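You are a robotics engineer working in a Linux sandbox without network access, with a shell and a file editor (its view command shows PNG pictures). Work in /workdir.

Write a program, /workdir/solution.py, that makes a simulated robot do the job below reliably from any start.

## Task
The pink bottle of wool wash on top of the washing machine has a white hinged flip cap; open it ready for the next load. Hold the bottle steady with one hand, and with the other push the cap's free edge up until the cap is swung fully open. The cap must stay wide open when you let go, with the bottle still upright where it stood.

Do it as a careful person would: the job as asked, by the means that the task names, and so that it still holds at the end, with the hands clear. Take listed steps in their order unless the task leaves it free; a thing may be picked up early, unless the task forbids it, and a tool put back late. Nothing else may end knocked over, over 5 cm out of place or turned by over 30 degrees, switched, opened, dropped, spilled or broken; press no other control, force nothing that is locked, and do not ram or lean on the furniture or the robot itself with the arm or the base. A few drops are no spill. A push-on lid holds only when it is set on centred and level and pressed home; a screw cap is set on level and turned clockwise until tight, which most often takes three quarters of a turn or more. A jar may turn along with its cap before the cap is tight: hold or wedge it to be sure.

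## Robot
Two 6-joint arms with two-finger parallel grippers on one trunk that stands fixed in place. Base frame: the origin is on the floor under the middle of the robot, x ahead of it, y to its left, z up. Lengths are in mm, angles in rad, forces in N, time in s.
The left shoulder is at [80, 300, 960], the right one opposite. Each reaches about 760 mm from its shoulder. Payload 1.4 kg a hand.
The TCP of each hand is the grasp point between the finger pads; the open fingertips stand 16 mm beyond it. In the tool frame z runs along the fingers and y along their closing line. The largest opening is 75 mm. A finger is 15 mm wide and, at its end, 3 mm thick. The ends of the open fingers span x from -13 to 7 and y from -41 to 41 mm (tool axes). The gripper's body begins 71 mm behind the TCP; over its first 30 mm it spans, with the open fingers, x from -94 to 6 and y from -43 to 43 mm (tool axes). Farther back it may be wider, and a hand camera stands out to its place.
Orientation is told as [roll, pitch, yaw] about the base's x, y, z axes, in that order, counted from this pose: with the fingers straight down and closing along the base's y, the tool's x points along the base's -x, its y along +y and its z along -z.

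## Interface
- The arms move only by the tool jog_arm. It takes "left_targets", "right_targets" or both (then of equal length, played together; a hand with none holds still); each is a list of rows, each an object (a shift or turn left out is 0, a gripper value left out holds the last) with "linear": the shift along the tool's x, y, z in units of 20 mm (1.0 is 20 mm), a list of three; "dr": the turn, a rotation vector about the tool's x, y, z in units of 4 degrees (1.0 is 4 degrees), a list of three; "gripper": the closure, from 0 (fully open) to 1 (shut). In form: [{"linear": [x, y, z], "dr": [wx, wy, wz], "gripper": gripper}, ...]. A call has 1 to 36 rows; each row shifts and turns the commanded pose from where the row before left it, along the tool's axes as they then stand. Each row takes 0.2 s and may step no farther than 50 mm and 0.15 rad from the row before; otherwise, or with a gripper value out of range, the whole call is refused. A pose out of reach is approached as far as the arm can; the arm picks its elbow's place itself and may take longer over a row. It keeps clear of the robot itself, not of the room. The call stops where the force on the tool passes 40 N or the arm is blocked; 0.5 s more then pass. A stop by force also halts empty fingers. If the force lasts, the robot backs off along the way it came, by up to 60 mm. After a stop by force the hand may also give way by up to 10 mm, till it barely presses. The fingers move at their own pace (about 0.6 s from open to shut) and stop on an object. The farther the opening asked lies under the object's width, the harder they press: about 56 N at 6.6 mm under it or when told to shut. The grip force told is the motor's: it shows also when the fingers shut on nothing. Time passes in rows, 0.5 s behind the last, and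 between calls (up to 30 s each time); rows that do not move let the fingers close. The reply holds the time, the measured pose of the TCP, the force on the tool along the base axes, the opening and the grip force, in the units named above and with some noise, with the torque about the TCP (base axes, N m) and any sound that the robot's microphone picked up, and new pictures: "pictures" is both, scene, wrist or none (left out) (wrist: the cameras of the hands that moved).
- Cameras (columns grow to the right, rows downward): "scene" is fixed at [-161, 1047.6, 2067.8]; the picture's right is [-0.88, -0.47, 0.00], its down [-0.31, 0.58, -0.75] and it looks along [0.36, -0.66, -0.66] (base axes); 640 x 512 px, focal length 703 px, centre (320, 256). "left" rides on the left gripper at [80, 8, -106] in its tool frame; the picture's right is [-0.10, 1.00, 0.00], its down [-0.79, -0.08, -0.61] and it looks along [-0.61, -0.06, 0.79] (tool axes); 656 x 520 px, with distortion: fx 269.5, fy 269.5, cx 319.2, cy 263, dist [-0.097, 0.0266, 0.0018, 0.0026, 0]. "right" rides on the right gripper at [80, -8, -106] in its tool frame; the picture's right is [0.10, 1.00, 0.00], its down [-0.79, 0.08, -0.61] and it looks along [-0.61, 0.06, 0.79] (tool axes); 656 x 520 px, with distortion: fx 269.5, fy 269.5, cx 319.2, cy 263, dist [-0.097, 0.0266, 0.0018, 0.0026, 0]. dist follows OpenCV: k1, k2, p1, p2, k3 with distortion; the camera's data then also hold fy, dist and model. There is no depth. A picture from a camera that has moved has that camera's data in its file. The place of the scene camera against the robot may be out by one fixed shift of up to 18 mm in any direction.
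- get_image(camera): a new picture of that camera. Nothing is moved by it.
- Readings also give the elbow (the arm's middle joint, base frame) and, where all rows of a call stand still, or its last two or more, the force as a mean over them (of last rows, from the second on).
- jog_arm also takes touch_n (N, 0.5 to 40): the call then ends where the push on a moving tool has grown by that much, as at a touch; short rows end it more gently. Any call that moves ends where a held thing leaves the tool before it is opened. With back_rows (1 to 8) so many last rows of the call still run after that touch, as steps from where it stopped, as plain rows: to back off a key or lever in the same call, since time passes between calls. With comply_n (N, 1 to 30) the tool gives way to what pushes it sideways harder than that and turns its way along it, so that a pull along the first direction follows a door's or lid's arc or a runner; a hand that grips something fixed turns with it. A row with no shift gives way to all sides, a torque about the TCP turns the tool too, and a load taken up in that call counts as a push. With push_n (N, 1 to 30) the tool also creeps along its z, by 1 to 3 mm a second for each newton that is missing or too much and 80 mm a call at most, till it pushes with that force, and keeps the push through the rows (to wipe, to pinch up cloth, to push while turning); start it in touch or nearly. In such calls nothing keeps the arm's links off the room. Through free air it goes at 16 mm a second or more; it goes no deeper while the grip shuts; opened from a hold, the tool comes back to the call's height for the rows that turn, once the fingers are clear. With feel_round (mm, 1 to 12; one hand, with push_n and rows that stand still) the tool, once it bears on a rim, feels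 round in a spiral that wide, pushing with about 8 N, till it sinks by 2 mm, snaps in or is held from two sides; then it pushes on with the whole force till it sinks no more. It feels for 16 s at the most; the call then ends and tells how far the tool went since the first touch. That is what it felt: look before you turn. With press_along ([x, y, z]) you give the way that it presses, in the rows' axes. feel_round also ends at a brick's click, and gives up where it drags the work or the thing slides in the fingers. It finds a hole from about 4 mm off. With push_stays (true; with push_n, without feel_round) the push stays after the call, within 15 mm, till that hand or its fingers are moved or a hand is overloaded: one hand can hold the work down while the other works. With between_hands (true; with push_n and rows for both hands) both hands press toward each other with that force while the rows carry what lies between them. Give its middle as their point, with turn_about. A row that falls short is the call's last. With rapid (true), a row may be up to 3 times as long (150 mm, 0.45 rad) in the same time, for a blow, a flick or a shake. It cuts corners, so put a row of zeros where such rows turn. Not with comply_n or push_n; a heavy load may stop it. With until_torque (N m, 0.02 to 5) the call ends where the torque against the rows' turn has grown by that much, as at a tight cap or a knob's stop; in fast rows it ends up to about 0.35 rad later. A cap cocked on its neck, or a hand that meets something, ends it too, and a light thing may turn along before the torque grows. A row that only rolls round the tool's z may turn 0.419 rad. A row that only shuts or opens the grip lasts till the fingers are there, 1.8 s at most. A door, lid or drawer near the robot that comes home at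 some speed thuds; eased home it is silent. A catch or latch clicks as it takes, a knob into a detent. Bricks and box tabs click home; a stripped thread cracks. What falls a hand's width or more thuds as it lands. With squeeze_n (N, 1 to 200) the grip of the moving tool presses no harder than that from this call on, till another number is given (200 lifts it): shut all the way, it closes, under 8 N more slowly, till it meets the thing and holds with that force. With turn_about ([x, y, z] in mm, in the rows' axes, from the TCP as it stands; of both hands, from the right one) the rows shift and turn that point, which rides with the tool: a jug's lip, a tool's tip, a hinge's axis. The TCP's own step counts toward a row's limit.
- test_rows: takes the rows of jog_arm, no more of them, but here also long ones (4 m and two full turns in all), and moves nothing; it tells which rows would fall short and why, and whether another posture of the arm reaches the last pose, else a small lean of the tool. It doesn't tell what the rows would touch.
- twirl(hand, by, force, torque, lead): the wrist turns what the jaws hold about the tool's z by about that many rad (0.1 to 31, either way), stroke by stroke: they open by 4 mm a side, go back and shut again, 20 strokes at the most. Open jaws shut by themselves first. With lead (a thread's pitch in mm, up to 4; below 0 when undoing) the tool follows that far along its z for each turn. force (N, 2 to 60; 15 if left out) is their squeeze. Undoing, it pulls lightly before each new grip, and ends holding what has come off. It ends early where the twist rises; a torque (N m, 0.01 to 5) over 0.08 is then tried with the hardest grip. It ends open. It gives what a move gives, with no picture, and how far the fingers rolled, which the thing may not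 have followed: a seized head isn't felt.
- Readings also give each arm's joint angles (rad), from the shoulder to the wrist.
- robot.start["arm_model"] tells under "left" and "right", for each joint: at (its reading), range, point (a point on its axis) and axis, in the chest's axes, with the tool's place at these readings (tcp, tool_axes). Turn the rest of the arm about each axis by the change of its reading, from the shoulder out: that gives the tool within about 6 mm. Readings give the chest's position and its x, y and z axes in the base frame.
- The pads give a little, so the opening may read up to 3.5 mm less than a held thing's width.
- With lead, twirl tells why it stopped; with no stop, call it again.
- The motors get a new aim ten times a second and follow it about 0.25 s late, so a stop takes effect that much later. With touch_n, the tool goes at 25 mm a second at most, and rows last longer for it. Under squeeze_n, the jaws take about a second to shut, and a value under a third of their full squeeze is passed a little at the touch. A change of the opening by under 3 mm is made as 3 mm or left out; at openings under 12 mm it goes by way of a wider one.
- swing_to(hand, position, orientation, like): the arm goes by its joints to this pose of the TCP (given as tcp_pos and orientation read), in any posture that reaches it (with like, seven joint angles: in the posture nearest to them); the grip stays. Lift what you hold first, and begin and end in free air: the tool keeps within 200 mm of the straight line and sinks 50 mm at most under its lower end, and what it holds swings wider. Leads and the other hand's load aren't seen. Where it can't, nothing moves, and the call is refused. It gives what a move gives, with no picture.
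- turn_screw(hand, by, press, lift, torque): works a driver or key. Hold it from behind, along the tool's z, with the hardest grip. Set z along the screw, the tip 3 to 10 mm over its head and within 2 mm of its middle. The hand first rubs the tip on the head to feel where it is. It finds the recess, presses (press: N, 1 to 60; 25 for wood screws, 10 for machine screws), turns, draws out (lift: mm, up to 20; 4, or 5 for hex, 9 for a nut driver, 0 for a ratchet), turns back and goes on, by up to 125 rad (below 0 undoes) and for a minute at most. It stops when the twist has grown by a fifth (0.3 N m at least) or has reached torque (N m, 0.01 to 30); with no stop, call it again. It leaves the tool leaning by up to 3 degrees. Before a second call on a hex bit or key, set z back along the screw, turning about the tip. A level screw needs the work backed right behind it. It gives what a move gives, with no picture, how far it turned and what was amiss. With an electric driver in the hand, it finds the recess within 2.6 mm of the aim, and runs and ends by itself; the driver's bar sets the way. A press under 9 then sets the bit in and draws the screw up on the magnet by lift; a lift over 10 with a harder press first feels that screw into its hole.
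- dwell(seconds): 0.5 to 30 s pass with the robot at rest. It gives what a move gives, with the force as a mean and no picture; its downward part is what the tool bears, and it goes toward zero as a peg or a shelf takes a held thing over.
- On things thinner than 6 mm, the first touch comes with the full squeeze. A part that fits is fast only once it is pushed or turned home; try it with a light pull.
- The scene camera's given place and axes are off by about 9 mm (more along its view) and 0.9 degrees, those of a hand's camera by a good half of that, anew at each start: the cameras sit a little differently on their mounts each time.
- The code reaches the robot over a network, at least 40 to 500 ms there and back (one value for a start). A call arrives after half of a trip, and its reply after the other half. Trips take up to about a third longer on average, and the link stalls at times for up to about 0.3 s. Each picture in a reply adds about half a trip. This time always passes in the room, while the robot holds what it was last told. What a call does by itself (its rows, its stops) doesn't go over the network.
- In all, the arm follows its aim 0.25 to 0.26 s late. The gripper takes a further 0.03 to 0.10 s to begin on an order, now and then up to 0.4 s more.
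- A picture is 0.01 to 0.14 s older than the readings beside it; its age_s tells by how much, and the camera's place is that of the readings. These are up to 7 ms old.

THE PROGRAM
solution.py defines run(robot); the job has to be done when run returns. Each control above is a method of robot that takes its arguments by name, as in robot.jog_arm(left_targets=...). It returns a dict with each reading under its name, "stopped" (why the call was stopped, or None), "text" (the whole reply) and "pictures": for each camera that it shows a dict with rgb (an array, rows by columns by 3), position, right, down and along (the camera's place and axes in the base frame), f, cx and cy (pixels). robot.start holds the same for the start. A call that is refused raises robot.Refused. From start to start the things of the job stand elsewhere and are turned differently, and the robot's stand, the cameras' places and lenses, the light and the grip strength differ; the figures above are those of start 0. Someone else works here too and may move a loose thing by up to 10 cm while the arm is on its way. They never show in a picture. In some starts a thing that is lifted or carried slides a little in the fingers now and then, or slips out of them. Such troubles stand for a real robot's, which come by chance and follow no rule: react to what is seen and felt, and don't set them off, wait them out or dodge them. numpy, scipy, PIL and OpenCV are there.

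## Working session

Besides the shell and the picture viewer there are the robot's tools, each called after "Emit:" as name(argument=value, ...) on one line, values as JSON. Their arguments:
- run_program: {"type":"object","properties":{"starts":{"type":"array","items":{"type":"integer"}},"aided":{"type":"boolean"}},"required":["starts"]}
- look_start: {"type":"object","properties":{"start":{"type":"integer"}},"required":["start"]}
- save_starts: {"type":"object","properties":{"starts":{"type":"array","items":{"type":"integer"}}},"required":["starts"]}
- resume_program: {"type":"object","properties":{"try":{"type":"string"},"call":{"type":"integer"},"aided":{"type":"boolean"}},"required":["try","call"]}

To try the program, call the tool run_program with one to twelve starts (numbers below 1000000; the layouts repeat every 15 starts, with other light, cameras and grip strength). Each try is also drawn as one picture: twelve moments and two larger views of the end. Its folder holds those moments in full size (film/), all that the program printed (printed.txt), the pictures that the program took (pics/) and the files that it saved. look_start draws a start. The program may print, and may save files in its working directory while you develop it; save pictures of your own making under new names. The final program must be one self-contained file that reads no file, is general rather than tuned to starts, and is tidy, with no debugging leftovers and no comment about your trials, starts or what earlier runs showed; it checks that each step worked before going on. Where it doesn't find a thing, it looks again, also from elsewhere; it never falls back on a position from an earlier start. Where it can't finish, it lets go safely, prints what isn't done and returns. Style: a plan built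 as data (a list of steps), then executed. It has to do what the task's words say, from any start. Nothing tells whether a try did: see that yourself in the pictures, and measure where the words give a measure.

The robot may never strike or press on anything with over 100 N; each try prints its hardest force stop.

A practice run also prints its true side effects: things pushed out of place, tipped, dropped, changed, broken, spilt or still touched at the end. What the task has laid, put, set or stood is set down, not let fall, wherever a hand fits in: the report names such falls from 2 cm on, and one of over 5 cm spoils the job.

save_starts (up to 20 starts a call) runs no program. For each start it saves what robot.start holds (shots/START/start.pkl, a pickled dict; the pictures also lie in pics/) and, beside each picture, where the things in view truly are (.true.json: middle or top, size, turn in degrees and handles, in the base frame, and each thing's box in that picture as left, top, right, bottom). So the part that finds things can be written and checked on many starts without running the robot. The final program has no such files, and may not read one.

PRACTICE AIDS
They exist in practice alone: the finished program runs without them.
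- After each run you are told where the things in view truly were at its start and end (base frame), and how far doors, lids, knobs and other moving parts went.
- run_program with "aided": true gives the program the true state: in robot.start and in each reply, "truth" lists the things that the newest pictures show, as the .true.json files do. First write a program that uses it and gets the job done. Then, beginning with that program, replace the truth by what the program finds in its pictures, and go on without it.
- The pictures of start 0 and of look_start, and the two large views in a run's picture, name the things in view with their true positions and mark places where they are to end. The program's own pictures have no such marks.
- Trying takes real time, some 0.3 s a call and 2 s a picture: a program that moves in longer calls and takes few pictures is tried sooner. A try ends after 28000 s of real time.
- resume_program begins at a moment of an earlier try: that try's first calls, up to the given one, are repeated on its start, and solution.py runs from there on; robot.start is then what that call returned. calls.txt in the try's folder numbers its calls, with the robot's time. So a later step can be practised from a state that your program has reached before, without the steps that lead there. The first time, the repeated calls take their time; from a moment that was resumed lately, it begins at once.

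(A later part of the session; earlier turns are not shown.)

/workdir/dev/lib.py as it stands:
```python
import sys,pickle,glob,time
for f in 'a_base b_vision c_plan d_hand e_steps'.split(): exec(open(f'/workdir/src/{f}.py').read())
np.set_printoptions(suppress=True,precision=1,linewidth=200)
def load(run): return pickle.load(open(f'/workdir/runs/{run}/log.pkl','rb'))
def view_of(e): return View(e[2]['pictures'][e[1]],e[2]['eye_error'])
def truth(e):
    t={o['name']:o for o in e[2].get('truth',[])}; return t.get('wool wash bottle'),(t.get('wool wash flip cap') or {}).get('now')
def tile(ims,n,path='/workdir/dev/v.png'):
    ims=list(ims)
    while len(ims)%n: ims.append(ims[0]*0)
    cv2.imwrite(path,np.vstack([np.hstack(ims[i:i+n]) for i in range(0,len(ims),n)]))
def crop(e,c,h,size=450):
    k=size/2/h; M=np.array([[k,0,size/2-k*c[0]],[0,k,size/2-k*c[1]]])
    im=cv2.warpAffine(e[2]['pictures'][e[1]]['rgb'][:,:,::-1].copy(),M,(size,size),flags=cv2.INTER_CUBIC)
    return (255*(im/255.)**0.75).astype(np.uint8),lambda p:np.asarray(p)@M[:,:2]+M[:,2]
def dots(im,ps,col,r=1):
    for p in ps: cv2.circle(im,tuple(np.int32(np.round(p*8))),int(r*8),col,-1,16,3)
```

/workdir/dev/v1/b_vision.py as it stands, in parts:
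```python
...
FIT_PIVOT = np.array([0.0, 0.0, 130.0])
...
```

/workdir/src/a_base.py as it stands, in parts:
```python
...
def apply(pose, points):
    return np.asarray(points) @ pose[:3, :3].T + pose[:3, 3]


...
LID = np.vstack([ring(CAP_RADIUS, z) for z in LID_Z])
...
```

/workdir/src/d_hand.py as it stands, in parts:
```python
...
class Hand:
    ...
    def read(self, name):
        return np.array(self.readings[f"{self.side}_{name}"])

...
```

```bash
cd /workdir && cat src/c_plan.py src/d_hand.py
```

```text
# ---------------------------------------------------------------- choosing the grips

# A hand comes at the bottle from an azimuth with its fingers dipped by pitch, both in degrees.
# The azimuth and the place of its shoulder are in the bottle's frame.
Grip = namedtuple("Grip", "side azimuth pitch shoulder cost balls")
Stations = namedtuple("Stations", "above before beside work")
OFF_LID = shift(7, 0, 6)


def detour(azimuth, shoulder):
    return (np.degrees(np.arctan2(shoulder[1], shoulder[0])) - azimuth + 180) % 360 - 180


def stations(grip, work, standoff):
    """A hand's poses in the bottle's frame, from above the cap's height down to its work."""
    def at(distance, height, toward_shoulder, dip):
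        azimuth = grip.azimuth + toward_shoulder * detour(grip.azimuth, grip.shoulder)
        return (turn(UP * np.radians(azimuth)) @ shift(distance, 0, height)
                @ pointing(180, grip.pitch + dip * (40 - grip.pitch)))
    x, y, z = apply(work, [0, 0, -standoff])
    return Stations(above=at(max(95, norm(grip.shoulder[:2]) - 520), 220, 0.6, 1),
                    before=at(np.hypot(x, y) + 30, 0.75 * z + 58, 0.3, 0.45),
                    beside=at(np.hypot(x, y), z + 4, 0.05, 0.08), work=work)


def holder_stations(grip):
    work = turn(UP * np.radians(grip.azimuth)) @ shift(9, 0, 108) @ pointing(180, grip.pitch)
    return stations(grip, work, 42)


def opener_stations(grip):
    """At work the lid's free edge and its hinge lie between the tips of the pads."""
    depth = 9.5 - 2.5 * np.cos(np.radians(grip.pitch))
    work = shift(z=LID_Z[1]) @ pointing(grip.azimuth + 180, grip.pitch) @ shift(0.5, 0, -depth)
    return stations(grip, work, 32)


def push_pose(grip, angle, lever, bite):
    """The open hand's pose that sets its front pad against the lid at this angle.

    The pad stands level with the spot that is lever mm from the hinge, bite mm past first touch.
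    """
    pinch = opener_stations(grip).work
    pose = shift(*apply(swing(angle), HINGE + [lever, 0, 0]) - UP * LID_Z[1]) @ pinch
    lid = np.vstack([LID] + [ring(radius, LID_Z[0]) for radius in np.arange(CAP_RADIUS)])
    x, y, z = apply(inv(pose) @ swing(angle), lid).T
    on_pad = (x < TIP_CORNER[0]) & (z < TIP_CORNER[2]) & (z - x < TIP_CORNER.sum())
    front = np.sign(pinch[0, 1])
    return pose @ shift(y=front * ((front * y[on_pad]).max() - bite - CAP_OPENING / 2))


def push_path(grip, start, last_bite=3):
    """Poses that carry the free edge from the start angle to the stop; the pad rises ahead of it."""
    def lever(angle):
        return np.interp(angle, [0, 42, 55, 70, 130], [24, 24, 27, 28, 27])
    angles = np.linspace(start, WIDE_OPEN, 2 + int((WIDE_OPEN - start) / 16))
    bites = [0] + [1] * (len(angles) - 2) + [last_bite]
    return ([push_pose(grip, start, lever(start), -5)]
            + [push_pose(grip, angle, lever(angle), bite) for angle, bite in zip(angles, bites)])


def backed_off(grip, pose):
    """The pose drawn back along the fingers; a steep hand also dips less, to spare the wrist."""
    return pose @ shift(z=-26) @ turn([0, -0.4 * np.radians(max(grip.pitch - 40, 0)), 0])


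def beads(start, end, radii, count):
    return np.c_[np.linspace(start, end, count), np.linspace(*np.broadcast_to(radii, 2), count)]


def hand_balls(opening):
    """Balls (x, y, z, radius) that cover the hand and its camera, in the tool frame."""
    balls = [beads([-44, 0, -185], [-44, 0, -115], 32, 4), beads([0, 0, -115], [88, 0, -116], (8, 18), 5)]
    for x, z in ((-83, -60), (-63, -50), (-43, -28), (-22, -6), (0, 13)):
        thick = 4 + (13 - z) / 8
        balls.append(beads([x, -38, -81], [x, 38, -81], 13, 5))
        balls += [beads([x, s * (opening / 2 + thick - 1), z], [x, s * (opening / 2 + 14), -62],
                        (thick, 14), 2 + (z + 62) // 10) for s in (-1, 1)]
    return np.vstack(balls)


def arm_balls(chain, joints, opening):
    pose, points, jacobian = chain.forward(joints)
    hand, wrist = hand_balls(opening), apply(pose, WRIST)
    motor = jacobian[3:, 5] * np.sign(jacobian[3:, 5] @ (points[5] - wrist))
    return np.vstack([np.c_[apply(pose, hand[:, :3]), hand[:, 3]], beads(points[3], points[4], (70, 42), 6),
                      beads(points[4], wrist, 40, 3), beads(wrist, wrist + 70 * motor, 38, 3)])


def gap(some, others):
    return (cdist(some[:, :3], others[:, :3]) - some[:, 3:] - others[:, 3]).min()


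def top_gap(balls):
    return (balls[:, 2] - balls[:, 3]).min() - MACHINE_TOP


def dryer_gap(balls, bottle):
    """The distance from the space over the dryer to the left, where the basket stands."""
    short = np.array([385, max(260, bottle[1, 3] + 210)]) - balls[:, :2]
    return (norm(short.clip(min=0), axis=1) + short.max(1).clip(max=0) - balls[:, 3]).min()


def shortfall(value, wanted, unit):
    return (max(0, wanted - value) / unit) ** 2


def rate_grip(grip, chain, bottle, on_the_way, at_work):
    """The grip with its cost and the room it takes at work, or None where the arm can't do it."""
    joints, postures, balls = POSTURE, [], []
    for pose, opening in [(pose, FULL_OPENING) for pose in on_the_way] + at_work:
        joints = chain.reach(bottle @ pose, joints)
        if joints is None:
            return None
        postures.append(joints)
        balls.append(arm_balls(chain, joints, opening))
    margins = np.degrees(np.minimum(postures - chain.low, chain.high - postures).min(0))
    cost = (shortfall(margins[JOINT_GIVE > 0].min(), 12, 4) + shortfall(margins[ELBOW], 50, 18)
            + shortfall(top_gap(np.vstack(balls)), 30, 15)
            + shortfall(dryer_gap(np.vstack(balls), bottle), 25, 15))
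    balls = np.vstack(balls[len(on_the_way):])
    balls[:, 3] += np.minimum(0.08 * norm(balls[:, :3] - apply(bottle, UP * 150), axis=1), 12)
    return grip._replace(cost=grip.cost + cost, balls=balls)


def choose_grips(chains, bottle):
    """The holding and the opening grip that suit the arms and leave each other room."""
    holds, opens = [], []
    for (side, chain), azimuth in product(chains.items(), range(0, 360, 10)):
        shoulder, askew = apply(inv(bottle), chain.points[0]), abs(azimuth % 180 - 90)
        if abs(detour(azimuth, shoulder)) > 90:
            continue
        for pitch in (7, 13):
            grip = Grip(side, azimuth, pitch, shoulder, min(askew, 45) / 90, None)
            *way, work = holder_stations(grip)
            holds.append(rate_grip(grip, chain, bottle, way, [(work, 2 * norm(HALF_WIDTHS * work[:2, 1]))]))
        for pitch in range(5, 81, 12) if askew <= 40 else ():
            grip = Grip(side, azimuth, pitch, shoulder, (askew / 25) ** 2, None)
            *way, work = opener_stations(grip)
            last = push_pose(grip, WIDE_OPEN, 27, 3)
            poses = [work, swing(LIFTED / 2) @ work, swing(LIFTED) @ work, last, backed_off(grip, OFF_LID @ last)]
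            opens.append(rate_grip(grip, chain, bottle, way, [(pose, CAP_OPENING) for pose in poses]))

    pairs = [(a, b) for a, b in product(filter(None, holds), filter(None, opens)) if a.side != b.side]
    best, lowest = None, 25
    for hold, opening in sorted(pairs, key=lambda pair: pair[0].cost + pair[1].cost):
        if hold.cost + opening.cost >= lowest:
            break
        cost = hold.cost + opening.cost + shortfall(gap(hold.balls, opening.balls), 10, 5)
        if cost < lowest:
            best, lowest = (hold, opening), cost
    if best is None:
        raise Trouble("the two hands can't both get at the bottle where it stands")
    return best


def choose_route(chain, joints, goal, bottle, other_arm):
    """Poses along a way to the goal that keeps off the bottle, the machines and the other arm."""
    column = beads(bottle[:3, 3], bottle[:3, 3] + UP * 150, 32, 6)

    def room(angles):
        balls = arm_balls(chain, angles, FULL_OPENING)
        return min(gap(balls, column) - 40, top_gap(balls) - 40, gap(balls, other_arm) - 35,
                   dryer_gap(balls, bottle) - 25, 0)

    end = chain.reach(goal)
    if end is None:
        raise Trouble("a place for the hand is out of reach")
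    lifts = [shift(z=80), shift(x=-70, z=80)]
    exits = [[]] + [[chain.reach(lift @ chain.forward(joints)[0], joints)] for lift in lifts]
    entries = [[]] + [[chain.reach(lift @ goal, end)] for lift in lifts]
    routes = []
    for stops in ([joints] + a + b + [end] for a, b in product(exits, entries)):
        if all(stop is not None for stop in stops):
            way = np.vstack([np.linspace(a, b, int(abs(b - a).max() / 0.07) + 2)[1:]
                             for a, b in zip(stops, stops[1:])])
            routes.append((min(map(room, way)), way))
    least, way = max(routes, key=lambda route: route[0] - 0.2 * len(route[1]))
    if least < min(room(joints), room(end)) - 20:
        raise Trouble("there is no clear way for the hand")
    return [chain.forward(angles)[0] for angles in way]


# ---------------------------------------------------------------- moving

class Hand:
    """One arm: its readings, the pose it was last told (aim), and where it sees the bottle."""

    def __init__(self, robot, side, readings):
        self.robot, self.side, self.readings = robot, side, readings
        self.chain = Chain(readings["arm_model"][side], readings["chest position"])
        self.home = shift(280, SIDES[side] * 250, 1040) @ pointing(0, 85)
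        self.aim = self.pose()
        self.partner = self.eye_error = None
        self.grip = self.stations = self.station = self.bottle = None

    def read(self, name):
        return np.array(self.readings[f"{self.side}_{name}"])

    def pose(self):
        axes = Rotation.from_euler("xyz", self.read("orientation")).as_matrix() @ FINGERS_DOWN
        return frame(axes, self.read("tcp_pos"))

    def balls(self):
        return arm_balls(self.chain, self.read("joint angles"), self.read("opening"))

    def jog(self, rows, **options):
        for first in range(0, len(rows), 36):
            reply = self.robot.jog_arm(**{f"{self.side}_targets": rows[first:first + 36]}, **options)
            self.readings.update(reply)
            hitch = reply["stopped"] or next((key for key in reply if "out of reach" in key), None)
            if reply["stopped"]:
                self.partner.aim = self.partner.pose()
            if hitch:
                self.aim = self.pose()
                raise (Slipped if "left the tool" in hitch else Trouble)(f"{self.side} arm: {hitch}")

    def follow(self, aims, stride=30.0, least=1):
        """Lead the aim through these poses by stride mm a row at most; short strides also turn slowly."""
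        rows, twist = [], min(stride / 80, 0.14)
        for aim in aims:
            way, spin = aim[:3, 3] - self.aim[:3, 3], rotvec(inv(self.aim) @ aim)
            count = max(least, 1 + int(max(norm(way) / stride, norm(spin) / twist)))
            for i in range(count):
                axes = (self.aim @ turn(spin * i / count))[:3, :3]
                rows.append({"linear": (way @ axes / count / 20).tolist(),
                             "dr": (np.degrees(spin) / count / 4).tolist()})
            self.aim = aim
        self.jog(rows)

    def set_opening(self, opening):
        self.jog([{"gripper": 1 - opening / FULL_OPENING}, {}])

    def squeeze(self, force):
        self.jog([{"gripper": 1.0}, {}, {}], squeeze_n=force)
        return self.read("opening")

    def joints(self):
        """The angles at which the arm's model has the tool where it is read."""
        return self.chain.nearest(self.pose(), self.read("joint angles"))

    def aim_for(self, joints):
        return self.chain.forward(np.clip(joints, self.chain.low, self.chain.high))[0]

    def settle(self, goal, stride=10.0, within=1.0, attempts=10):
        """Bring the readings to a pose. Each joint is led against its friction, less once it overshoots."""
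        wanted = self.chain.nearest(goal, self.read("joint angles"), JOINT_SPARE)
        if norm(difference(goal, self.aim_for(wanted))[3:]) > np.radians(15):
            raise Trouble(f"a place is out of the {self.side} arm's reach")
        left, carry, boldness = wanted - self.joints(), 0, np.ones(7)
        for attempt in range(attempts):
            lead = boldness * np.clip(1.5 * left, -0.6 * JOINT_SLACK, 0.6 * JOINT_SLACK)
            self.follow([self.aim_for(wanted + lead + carry)], stride, least=3)
            if norm((self.pose() - goal)[:3, 3]) < within + 0.08 * attempt:
                break
            left = wanted - self.joints()
            boldness[left * lead < 0] *= 0.6
            carry = np.clip(carry + left / 2, -2 * JOINT_SLACK, 2 * JOINT_SLACK)

    def bear_down(self, force):
        jacobian = self.chain.forward(self.read("joint angles"))[2]
        bend = -force * jacobian[2] * JOINT_GIVE
        bend += np.clip(bend, -JOINT_SLACK / 2, JOINT_SLACK / 2)
        self.follow([self.aim_for(self.joints() + bend)], stride=8)

    def relax(self):
        self.follow([self.pose()], stride=8)

    def look(self):
        picture = self.robot.get_image(camera=self.side)["pictures"][self.side]
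        return View(picture, 0 * UP if self.eye_error is None else self.pose()[:3, :3] @ self.eye_error)

    def place_camera(self, views):
        """Find where the camera really sits from where the open fingertips show in its pictures."""
        view, pose = views[-1], self.pose()
        bright = np.max([each.bright for each in views], axis=0)
        expected = view.project(apply(pose, TIP_CORNER + [[0, -39, 0], [0, 39, 0]]))
        rays = np.array([view.ray(find_fingertip(bright, near, outward))
                         for near, outward in zip(expected, (-1, 1))]) @ pose[:3, :3]
        lengths, misfit = np.linalg.lstsq(np.c_[-rays[0], rays[1]], [0, TIP_SPACING, 0], rcond=None)[:2]
        error = TIP_CORNER - apply(inv(pose), view.eye) - lengths @ rays / 2
        if misfit[0] < 2.5 ** 2 and norm(error) < 25:
            self.eye_error = error
```

```bash
cd /workdir && cat src/e_steps.py; cat dev/harness.py; cat dev/e18.py; cat dev/ed.py
```

```text
# ---------------------------------------------------------------- the steps

# Where the hands look from: ahead, to the side, height (mm), turn inward and dip (degrees).
LOOKOUTS = [(382, 115, 1100, 30, 50), (400, 130, 1150, 15, 55), (330, 200, 1100, 45, 45)]
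FINGER_LOOKOUTS = [(330, 170, 1060, 20, 75), (350, 140, 1080, 10, 70), (370, 120, 1060, 30, 80)]

# How far a sighting may be out when the next is made: mm along x, y, z and rad about them.
DOUBT_FAR = (30, 30, 20, 0.05, 0.05, 0.06)
DOUBT_NEAR = (6, 6, 4, 0.015, 0.015, 0.001)

HOLD_SQUEEZE, HOLD_DOWN, LID_SQUEEZE = 60, 23, 60  # N
MOST_LEAN, MOST_PULL = 8, 20  # degrees, mm
ATTEMPTS = 4


class Job:
    """What the steps share: the hands, their roles, and what is known of the bottle and its lid."""

    def __init__(self, robot):
        readings = dict(robot.start)
        left, right = self.hands = [Hand(robot, side, readings) for side in SIDES]
        left.partner, right.partner = right, left
        self.roles = {}
        self.lookouts = cycle(LOOKOUTS)
        self.bottle = None
        self.lid_angle = 0.0

    def travel(self, hand, goal):
        bottle = next(pose for pose in (hand.bottle, self.bottle, shift(1e4)) if pose is not None)
        route = choose_route(hand.chain, hand.read("joint angles"), goal, bottle, hand.partner.balls())
        hand.follow(route, stride=45)

    def look_from(self, hand, lookout):
        ahead, aside, height, inward, dip = lookout
        sign = SIDES[hand.side]
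        self.travel(hand, shift(ahead, sign * aside, height) @ pointing(-sign * inward, dip))
        return hand.look()

    def sight(self, hand, doubt=DOUBT_NEAR, lid_shut=True):
        """Update where this hand has the bottle."""
        view = hand.look()
        guess = centre_on_pink(view, hand.bottle) if doubt is DOUBT_FAR else hand.bottle
        seen = fit_edges(view, guess, doubt, lid_shut and self.lid_angle < 10)
        moved = norm(apply(seen, FIT_PIVOT) - apply(hand.bottle, FIT_PIVOT))
        if likeness(view, seen) < 0.7 or moved > 20 + doubt[0]:
            raise Trouble("the bottle is not where it was seen before")
        hand.bottle = seen
        return view, seen

    def measure_lid(self, sightings):
        self.lid_angle = LID_ANGLES[sum(lid_scores(*sighting) for sighting in sightings).argmax()]


def raise_hands(job):
    for hand in job.hands:
        if hand.read("opening") < FULL_OPENING - 1:
            hand.set_opening(FULL_OPENING)
        hand.follow([hand.home])


def place_cameras(job):
    for hand in job.hands:
        views = [hand.look()] if hand.eye_error is None else []
        for lookout in FINGER_LOOKOUTS:
            if hand.eye_error is None:
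                views.append(job.look_from(hand, lookout))
                hand.place_camera(views)
        if hand.eye_error is None:
            raise Trouble(f"the {hand.side} camera doesn't show the fingertips")


def survey(job):
    for lookout in islice(job.lookouts, len(LOOKOUTS)):
        views = [job.look_from(hand, lookout) for hand in job.hands]
        with suppress(Trouble):
            sightings = find_bottle(views)
            break
    else:
        raise Trouble("the pink bottle is not in sight from anywhere")
    for hand, seen in zip(job.hands, sightings):
        hand.bottle = seen
    mean = np.mean(sightings, axis=0)
    job.bottle = standing(*mean[:2, 3], facing_of(mean))


def share_out(job):
    grips = choose_grips({hand.side: hand.chain for hand in job.hands}, job.bottle)
    for role, grip, layout in zip(("holder", "opener"), grips, (holder_stations, opener_stations)):
        hand = job.roles[role] = next(each for each in job.hands if each.side == grip.side)
        hand.grip, hand.stations = grip, layout(grip)
    opener = job.roles["opener"]
    job.travel(opener, opener.home)


def come_beside(job, role):
    hand = job.roles[role]
    job.travel(hand, job.bottle @ hand.stations.above)
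    hand.station = "above"
    sightings = [job.sight(hand, DOUBT_FAR)]
    for hand.station, doubt in (("before", DOUBT_FAR), ("beside", DOUBT_NEAR)):
        hand.settle(hand.bottle @ getattr(hand.stations, hand.station), 16, within=3)
        sightings.append(job.sight(hand, doubt))
    if role == "opener":
        job.measure_lid(sightings)


def move_in(job, role, sink=0.0):
    """Go the last bit, and correct until the hand's camera has it in its place."""
    hand = job.roles[role]
    job.sight(hand)
    hand.station, place = "work", shift(z=-sink) @ hand.stations.work
    for _ in range(4):
        hand.settle(hand.bottle @ place, 8)
        job.sight(hand)
        miss = norm((hand.pose() - hand.bottle @ place)[:3, 3])
        if miss < 1.8:
            break
    if miss > 5:
        raise Trouble(f"the {hand.side} hand stays {miss:.0f} mm from its place")


def hold_bottle(job):
    if not 38 < job.roles["holder"].squeeze(HOLD_SQUEEZE) < 68:
        raise Trouble("the fingers did not close on the bottle")


def roll_lid_up(job):
    """With a pad on the free edge and one behind the hinge, turn the hand about the hinge.

    The catch tips the bottle along with its lid, so the hand pulls against that as it goes.
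    """
    opener = job.roles["opener"]
    if not 27 < opener.squeeze(LID_SQUEEZE) < 36:
        raise Slipped("the pads did not meet the lid's rim")
    upright, start, pull = opener.bottle, inv(opener.bottle) @ opener.pose(), 0.0
    for angle in (0, 4, 8, 12, 16, 20, 24, 29, 35, LIFTED):
        opener.follow([upright @ shift(x=pull) @ swing(angle) @ start], stride=3)
        job.sight(opener, lid_shut=False)
        lean = -np.degrees(rotvec(inv(upright) @ opener.bottle)[1])
        if abs(lean) > MOST_LEAN:
            opener.follow([upright @ start], stride=3)
            raise Slipped("the bottle tips along with its lid")
        pull = np.clip(0.6 * pull + 4 * lean, 0, MOST_PULL)


def lift_free_edge(job, effort):
    opener = job.roles["opener"]
    job.roles["holder"].bear_down(HOLD_DOWN)
    opener.set_opening(CAP_OPENING)
    opener.settle(opener.bottle @ backed_off(opener.grip, opener.stations.work), within=2)
    move_in(job, "opener", sink=(-0.7, 1.5, -2.0)[effort])
    upright = opener.bottle
    with suppress(Slipped):
        roll_lid_up(job)
    opener.relax()
    opener.set_opening(CAP_OPENING)
    sightings = [job.sight(opener, lid_shut=False)]
    opener.bottle = upright  # a sighting holds only for the posture it was made in
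    opener.settle(upright @ push_pose(opener.grip, LIFTED, 24, -13), 2.5, within=4, attempts=2)
    job.measure_lid(sightings + [job.sight(opener, lid_shut=False)])


def push_wide_open(job, effort):
    opener = job.roles["opener"]
    path = push_path(opener.grip, min(job.lid_angle, 105), 3 + 2.5 * effort)
    if opener.station != "work":
        opener.set_opening(CAP_OPENING)
        opener.settle(opener.bottle @ backed_off(opener.grip, path[0]), within=2)
        opener.station = "work"
    for pose in path:
        opener.settle(opener.bottle @ pose, 5, within=2, attempts=3)
    sightings = []
    for pose in (OFF_LID @ pose, backed_off(opener.grip, OFF_LID @ pose)):
        opener.settle(opener.bottle @ pose, 8, within=3)
        sightings.append(job.sight(opener))
    job.measure_lid(sightings)


def swing_lid_open(job):
    """Make whichever stroke the lid's angle calls for; one that falls short is varied and made again."""
    made = Counter()
    while job.lid_angle < OPEN_ENOUGH:
        stroke = lift_free_edge if job.lid_angle < UNLATCHED else push_wide_open
        if made[stroke] == 3:
            raise Trouble(f"the cap stays at {job.lid_angle:.0f} degrees")
        stroke(job, made[stroke])
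        made[stroke] += 1


def let_go(job, role, opening):
    hand = job.roles.get(role)
    if hand and hand.station == "work" and hand.read("opening") < opening - 4:
        hand.relax()
        hand.set_opening(opening)
        with suppress(Trouble):
            job.sight(hand, lid_shut=False)


def draw_back(job, role, station):
    """Take the hand back the way it came, as far as that station."""
    hand, names = job.roles.get(role), Stations._fields
    while hand and hand.station and names.index(hand.station) > names.index(station):
        previous = names[names.index(hand.station) - 1]
        hand.settle(hand.bottle @ getattr(hand.stations, previous), 14, within=4, attempts=4)
        hand.station = previous


def leave_cap(job):
    opener = job.roles.get("opener")
    if opener and opener.station == "work":
        pose = inv(opener.bottle) @ opener.pose()
        if norm(pose[:3, 3] - HINGE) < 45:
            opener.settle(opener.bottle @ backed_off(opener.grip, pose), 8, within=4, attempts=3)
        opener.settle(opener.bottle @ opener.stations.before, 12, within=4, attempts=4)
        opener.station = "before"


def inspect(job):
    sightings = []
    for hand in job.hands:
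        sightings.append(job.sight(hand, DOUBT_FAR))
        if hand.bottle[:3, 2] @ UP < np.cos(np.radians(15)):
            raise Trouble("the bottle is not upright")
    job.measure_lid(sightings)
    if job.lid_angle < OPEN_ENOUGH:
        raise Trouble(f"the cap is open by only {job.lid_angle:.0f} degrees")


def go_home(job, role):
    hand = job.roles.get(role)
    if hand and hand.station in (None, "above"):
        job.travel(hand, hand.home)
        hand.station = None


# Each step: what it does, the function that does and checks it, and that function's arguments.
OPEN_CAP = [
    ("raise both hands", raise_hands),
    ("check the cameras against the fingertips", place_cameras),
    ("find the bottle", survey),
    ("choose which hand holds and which opens", share_out),
    ("bring the holding hand beside the bottle", come_beside, "holder"),
    ("bring the opening hand beside the cap", come_beside, "opener"),
    ("put the holding hand round the bottle", move_in, "holder"),
    ("hold the bottle steady", hold_bottle),
    ("push the cap's free edge up until it is fully open", swing_lid_open),
]
LET_GO = [
    ("let go of the cap", let_go, "opener", CAP_OPENING),
    ("take the opening hand off the cap", leave_cap),
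    ("let go of the bottle", let_go, "holder", FULL_OPENING),
    ("draw the holding hand back", draw_back, "holder", "above"),
    ("draw the opening hand back", draw_back, "opener", "above"),
]
STAND_CLEAR = [
    ("take the opening hand away", go_home, "opener"),
    ("take the holding hand away", go_home, "holder"),
]
PLAN = OPEN_CAP + LET_GO + [("see that the cap stays open and the bottle upright", inspect)] + STAND_CLEAR


def run(robot):
    job = Job(robot)
    for _ in range(ATTEMPTS):
        try:
            for name, step, *arguments in PLAN:
                step(job, *arguments)
            print("The cap is wide open and the bottle stands upright.")
            return
        except (Trouble, robot.Refused) as trouble:
            print(f"Could not {name}: {trouble}.")
        for _, step, *arguments in LET_GO + STAND_CLEAR:
            with suppress(Trouble, robot.Refused):
                step(job, *arguments)
    print(f"Not done: {name}. The cap was last seen open by {job.lid_angle:.0f} of {WIDE_OPEN:.0f} degrees.")


import pickle, time, traceback
class Recorder:
    def __init__(s, robot): s.robot = robot; s.start = robot.start; s.Refused = robot.Refused; s.calls = []; s.log = []; s.last = robot.start
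    def __getattr__(s, name):
        def f(**k):
            r = getattr(s.robot, name)(**k)
            if name == 'get_image': r['reading'] = {a: b for a, b in s.last.items() if a != 'pictures'}; s.log.append((f'c{len(s.calls) + len(s.log) + 1}', k['camera'], r))
            else:
                s.calls.append((name, k, r))
                if name != 'test_rows': s.last = r
                if r.get('stopped'): print('STOPPED', r['stopped'])
            return r
        return f
def state(r):
    t = {o['name']: o for o in r.get('truth', [])}; b = t.get('wool wash bottle'); c = t.get('wool wash flip cap')
    return (b and (b['centre'], b['yaw'], b['tilt']), c and c.get('now'))
_run = run
def run(robot):
    np.set_printoptions(suppress=True, precision=1, linewidth=200)
    rec = Recorder(robot)
    try: _run(rec)
    finally:
        pickle.dump(rec.log, open('log.pkl', 'wb')); pickle.dump(rec.calls, open('calls.pkl', 'wb')); pickle.dump(dict(robot.start), open('start.pkl', 'wb'))

import io, sys
TRACE = []
def note(*a):
    b = io.StringIO(); print(*a, file=b); TRACE.append(b.getvalue()); open('trace.txt', 'w').write(''.join(TRACE))
def wrap(cls, name, after):
    f = getattr(cls, name)
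    def g(s, *a, **k):
        before = {h: h.bottle for h in getattr(s, 'hands', [])}
        r = f(s, *a, **k); after(s, r, before, *a); return r
    setattr(cls, name, g)
def where(h):
    T = inv(h.bottle) @ h.pose(); return T[:3, 3], np.degrees(rotvec(T @ inv(h.stations.work)))
def _sight(job, vs, before, h, *a):
    view = vs[0]
    d = inv(before[h]) @ h.bottle; r = h.robot.log[-1][2]; r['seen'] = h.bottle
    note('  sight', len(h.robot.log) - 1, h.side, h.station, 'd', apply(d, FIT_PIVOT) - FIT_PIVOT, np.degrees(rotvec(d)), f'like {likeness(view, h.bottle):.2f}', 'off work', where(h)[0] - h.stations.work[:3, 3], 'tilt', np.degrees(h.bottle[:2, 2]))
def _look(h, view, before):
    r = h.robot.log[-1][2]; r.update(guess=h.bottle, eye_error=view.eye - r['pictures'][h.side]['position'], station=h.station, tool=h.pose())
    if 'truth' in r: note('  look', len(h.robot.log) - 1, h.side, h.robot.log[-1][0], *state(r))
wrap(Job, 'measure_lid', lambda j, r, b, *a: note('  LID', j.lid_angle)); wrap(Job, 'sight', _sight); wrap(Hand, 'look', _look)
wrap(Hand, 'settle', lambda h, r, b, goal, *a: note('  settle', h.side, f"t{h.readings['clock']:.0f}", (h.pose() - goal)[:3, 3] @ h.bottle[:3, :3], np.degrees(rotvec(h.pose() @ inv(goal)))))
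wrap(Hand, 'squeeze', lambda h, r, b, *a: note('  squeeze', h.side, r, h.read('gripper_force')))
def traced(name, f):
    def g(job, *a):
        h = job.roles.get('holder'); p = h and h.pose()
        note(name, 'call', sum(map(len, (job.hands[0].robot.log, job.hands[0].robot.calls))))
        try: return f(job, *a)
        except Trouble as e: note('  TROUBLE', e); raise
        finally:
            if f is share_out and job.roles: note('  ', job.bottle[:2, 3], round(np.degrees(facing_of(job.bottle))), [h.grip[:3] for h in job.roles.values()])
            if h and h.station == 'work': note('  holder moved', (h.pose() - p)[:3, 3] @ h.bottle[:3, :3], np.degrees(rotvec(h.pose() @ inv(p))) @ h.bottle[:3, :3], h.read('opening'))
    return g
PLAN[:] = [(n, traced(n, f), *a) for n, f, *a in PLAN]
def bad_survey(job, N=[0]):
    survey(job); N[0] += 1
    note('  SURVEY', job.bottle[:2, 3], round(np.degrees(facing_of(job.bottle))))
    a = np.random.default_rng(N[0] + int(abs(job.bottle[1, 3]))).uniform(0, 6.28); d = shift(*np.array([np.cos(a), np.sin(a)]) * {1: 95, 2: 65, 3: 30}.get(N[0], 0))
    note('  SURVEY offset', d[:2, 3])
    job.bottle = d @ job.bottle
    for h in job.hands: h.bottle = d @ h.bottle
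PLAN[2] = (PLAN[2][0], traced(PLAN[2][0], bad_survey))
def sub(f,a,b):
    s=open(f).read(); assert s.count(a)==1,(f,a,s.count(a)); open(f,'w').write(s.replace(a,b))
A,B,C,D,E=['/workdir/src/'+f+'.py' for f in 'a_base b_vision c_plan d_hand e_steps'.split()]
```

```bash
cd /workdir && cat dev/mock.py; echo ------; cat dev/t_lid3.py; echo -----; cat dev/t_lid4.py; echo -----; cat dev/t_lidset.py; echo ----; cat dev/sum.py; cat dev/tr.sh; ls; ls runs* 2>/dev/null | tail -8
```

```text
# dry run of the control flow with ideal arms and faked vision; argv: layout[:sight number that fails]
exec(open('/workdir/dev/lib.py').read())
import io,contextlib,traceback
LAY=[(605,-130,154),(450,-133,67),(454,-35,118),(595,47,-67),(536,-68,72),(500,-103,54),(479,18,102),(491,-84,90),(433,116,-10),(585,-73,154),(614,119,-113),(464,81,-80),(516,133,-162),(591,-23,118),(470,22,112)]
class Mock:
    class Refused(Exception): pass
    def __init__(s,B,fail):
        s.start=pickle.load(open('/workdir/shots/0/start.pkl','rb')); s.r=dict(s.start); s.B=B; s.fail=fail; s.n=0; s.lid=0; s.calls=0; s.worst=99; s.unreach=0
        s.h={d:Hand(None,d,s.r) for d in SIDES}
    def jog_arm(s,**k):
        s.calls+=1
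        for d,h in s.h.items():
            rows=k.get(d+'_targets',[]); assert len(rows)<=36
            for row in rows:
                l,w=np.multiply(row.get('linear',[0]*3),20),np.radians(np.multiply(row.get('dr',[0]*3),4)); assert norm(l)<=50 and norm(w)<=.15
                h.aim=h.aim@shift(*l)@turn(w); q=h.chain.reach(h.aim,h.read('joint angles'))
                if q is None: s.unreach+=1; continue
                s.r[d+'_joint angles']=q; s.r[d+'_tcp_pos']=h.aim[:3,3]; s.r[d+'_orientation']=Rotation.from_matrix(h.aim[:3,:3]@FINGERS_DOWN).as_euler('xyz'); p=apply(inv(s.B),h.aim[:3,3])
                if 'gripper' in row:
                    assert 0<=row['gripper']<=1
                    s.r[d+'_opening']=max(75*(1-row['gripper']),31.3 if p[2]>140 else 55)
                    if s.r[d+'_opening']<32: s.lid=42
                if s.lid and s.r[d+'_opening']<47 and p[0]<-45: s.lid=130
                s.worst=min(s.worst,gap(s.h['left'].balls(),s.h['right'].balls()))
        return dict(s.r,stopped=None)
def fake_look(h): return h.robot
def fake_fit(m,*a,**k): m.n+=1; return m.B
Hand.look=fake_look; Hand.place_camera=lambda h,v:setattr(h,'eye_error',UP*0); fit_edges=fake_fit; centre_on_pink=lambda m,g:g
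find_bottle=lambda vs:[v.B for v in vs]; likeness=lambda m,B:0 if m.n in m.fail else 1; lid_scores=lambda m,B:1-abs(LID_ANGLES-m.lid)/130
def f(a):
    l,*fail=a.split(':'); x,y,t=LAY[int(l)] if l.isdigit() else eval(l); m=Mock(standing(x,y,np.radians(t)),list(map(int,fail))); b=io.StringIO()
    with contextlib.redirect_stdout(b):
        try: run(m)
        except Exception: print(traceback.format_exc()[-500:])
    return f"{a} calls {m.calls} sights {m.n} gap {m.worst:.0f} unreach {m.unreach} home {[int(norm((h.aim-h.home)[:3,3])) for h in m.h.values()]} "+b.getvalue().replace('The cap is wide open and the bottle stands upright.','OK').replace('\n',' ').replace(': the bottle is not where it was seen before','')
from multiprocessing import Pool
for s in Pool().imap(f,sys.argv[1:]): print(s)
------
exec(open('/workdir/dev/lib.py').read())
G=pickle.load(open('/workdir/dev/lidset.pkl','rb')); Y=np.arange(-27,28,3)
def f(k):
    run,g,t,S,st=G[k]; V=[(View(p,e),B) for p,e,B in S]
    return run,g,t,st,np.array([[lid_scores(v,B@turn(UP*np.radians(y))) for y in Y] for v,B in V])
from multiprocessing import Pool
t0=time.time(); R=Pool().map(f,range(len(G))); print(time.time()-t0); pickle.dump(R,open('/workdir/dev/lidsc.pkl','wb'))
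-----
import pickle,numpy as np
np.set_printoptions(suppress=True,precision=2,linewidth=200)
R=pickle.load(open('/workdir/dev/lidsc.pkl','rb')); A=np.arange(0,131,2.5); Y=np.arange(-27,28,3)
for name,ys,pen in(('none',[0],0),('6',[-12,-6,0,6,12],0),('6p',[-12,-6,0,6,12],.003),('9p',[-9,0,9],.003)):
    for errs in([0],[-3,3],[-9,9],[-12,12]):
        out=[]
        for run,g,t,st,s in R:
            for e in errs:
                m=(s.mean(0)[[list(Y).index(y+e) for y in ys]]-pen*abs(np.array(ys))[:,None]).max(0)
                out.append((A[m.argmax()]-t,m[abs(A-t)<9].max(),m[abs(A-t)>20].max(),t,run,g))
        d,a,b,t=np.array([o[:4] for o in out]).T
        print(name,errs,'wrong',(abs(d)>12).sum(),'/',len(d),'sd %.1f'%d[abs(d)<=12].std(),'open<122',((t>129)&(d<-8)).sum(),'true',np.percentile(a,[0,2,10,50]),'false',np.percentile(b,[50,90,98,100]),'margin',np.percentile(a-b,[0,2,10]))
        if name=='6p' and errs==[0]: W=sorted(out,key=lambda o:o[1]-o[2])[:8]
for o in W: print(np.array(o[:4]),*o[4:])
-----
# build a set of lid measurements (groups of sightings with truth) -> dev/lidset.pkl
exec(open('/workdir/dev/lib.py').read())
import re
G=[]
for run in sorted(sum((glob.glob('/workdir/runs/'+a) for a in sys.argv[1:]),[])):
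    run=run.split('/')[-1]; L=load(run); idx=[]
    for l in open(f'/workdir/runs/{run}/trace.txt'):
        if l.startswith('  sight'): idx.append(int(l.split()[1]))
        if l.startswith('  LID'):
            g=idx[-3:] if L[idx[-1]][2]['station']=='beside' else idx[-2:]; t=[truth(L[i])[1] for i in g]
            if t[-1] is not None and all(x is None or abs(x-t[-1])<6 for x in t): G.append((run,g,t[-1],[(L[i][2]['pictures'][L[i][1]],L[i][2]['eye_error'],L[i][2]['seen']) for i in g],L[g[-1]][2]['station']))
pickle.dump(G,open('/workdir/dev/lidset.pkl','wb')); print(len(G))
----
# one-paragraph summary per run: lid/tilt sequence and events
import sys,re,glob
for run in sorted(sum((glob.glob('runs/'+a) for a in sys.argv[1:]),[]),key=lambda r:(r[:9],int(r.split('start')[1]))):
    out=[run[5:]]; last=None; first=None
    for l in open(run+'/trace.txt'):
        l=re.sub(r'\s+',' ',l).strip().replace('[ ','[')
        m=re.match(r'look \d+ \w+ c\d+ \(\[(.*?), (.*?), .*?\], (.*?), (.*?)\) (.*)',l)
        if m:
            x,y,w,t=map(float,m.groups()[:4]); first=first or (x,y,w); k=f"{x-first[0]:.0f},{y-first[1]:.0f},y{(w-first[2]+180)%360-180:.0f},t{t:.0f},L{m[5].replace('-0.0','0').replace('.0','')}"
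            if k!=last: out.append(k)
            last=k
        elif l.startswith('sight'):
            d=[float(v) for v in re.search(r' d \[(.*?)\]',l)[1].split()]; n=sum(v*v for v in d)**.5; like=float(re.search(r'like (\S+)',l)[1])
            if n>8 or like<.85: out.append(f'<s{l.split()[1]} {l.split()[3]} d{n:.0f} {like}>')
        elif l.startswith(('squeeze','LID','TROUBLE','SURVEY')): out.append('['+l.replace('squeeze ','sq ')[:90]+']')
        elif l.startswith('let go of the bottle'): out.append('[letgo]')
        elif l.startswith('['): out.append(l[l.index('[('):].replace("'",'').replace(' ',''))
    print(' '.join(out))
#!/bin/sh
# compact trace
sed -e 's/\.0,/,/g' -e 's/\.0\]/]/g' -e 's/  */ /g' -e 's/\[ /[/g' -e 's/ \]/]/g' runs/$1/trace.txt | awk -v from="${2:-choose}" '$0 ~ from {on=1} on {k=$0; sub(/^ look [0-9]+ [a-z]+ c[0-9]+ /,"",k); if ($1=="look") { if (k==last) next; last=k } print}'
build.sh
dev
pics
runs
shots
solution.py
src
start0
037_start128
037_start129
037_start133
038_start135
038_start136
038_start143
038_start145
038_start147
```

```bash
cd /workdir && cat > dev/t_movein.py <<'EOF'
# how far sightings drift within one move_in
exec(open('/workdir/dev/lib.py').read())
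import re
rows=[]
for run in sorted(sum((glob.glob('/workdir/runs/'+a) for a in sys.argv[1:]),[])):
    run=run.split('/')[-1]; L=load(run); seq=[]
    for l in open(f'/workdir/runs/{run}/trace.txt'):
        if l.startswith(('put the holding','push the cap')): seq=[]
        if l.startswith('  LID'): seq=[]
        if l.startswith('  sight'): seq.append(apply(L[int(l.split()[1])][2]['seen'],FIT_PIVOT))
        if l.startswith(('  squeeze','  TROUBLE')) and seq:
            rows.append((max(norm(p-seq[0]) for p in seq),len(seq),run,l.strip()[:30])); seq=[]
for r in sorted(rows)[-14:]: print('%.1f'%r[0],*r[1:])
print(len(rows))
EOF
python dev/t_movein.py '03[4-8]*'
```

```text
3.7 3 034_start10 squeeze right 57.4 60.0
3.8 3 035_start117 squeeze left 31.0 58.2
3.8 3 034_start3 squeeze right 57.2 59.5
3.9 3 034_start6 squeeze left 56.9 58.3
3.9 3 038_start147 squeeze right 43.2 57.9
4.1 3 038_start147 squeeze left 30.9 58.3
4.2 3 037_start129 squeeze left 50.0 57.8
4.2 3 035_start117 squeeze right 43.2 57.5
4.3 3 034_start9 squeeze left 50.2 57.6
4.6 3 035_start110 squeeze left 56.9 51.7
4.7 3 036_start117 squeeze right 43.8 58.6
4.7 3 036_start117 squeeze left 30.8 57.9
6.6 11 035_start118 TROUBLE a place is out of the 
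40.8 5 038_start135 TROUBLE the right hand stays 2
64
```

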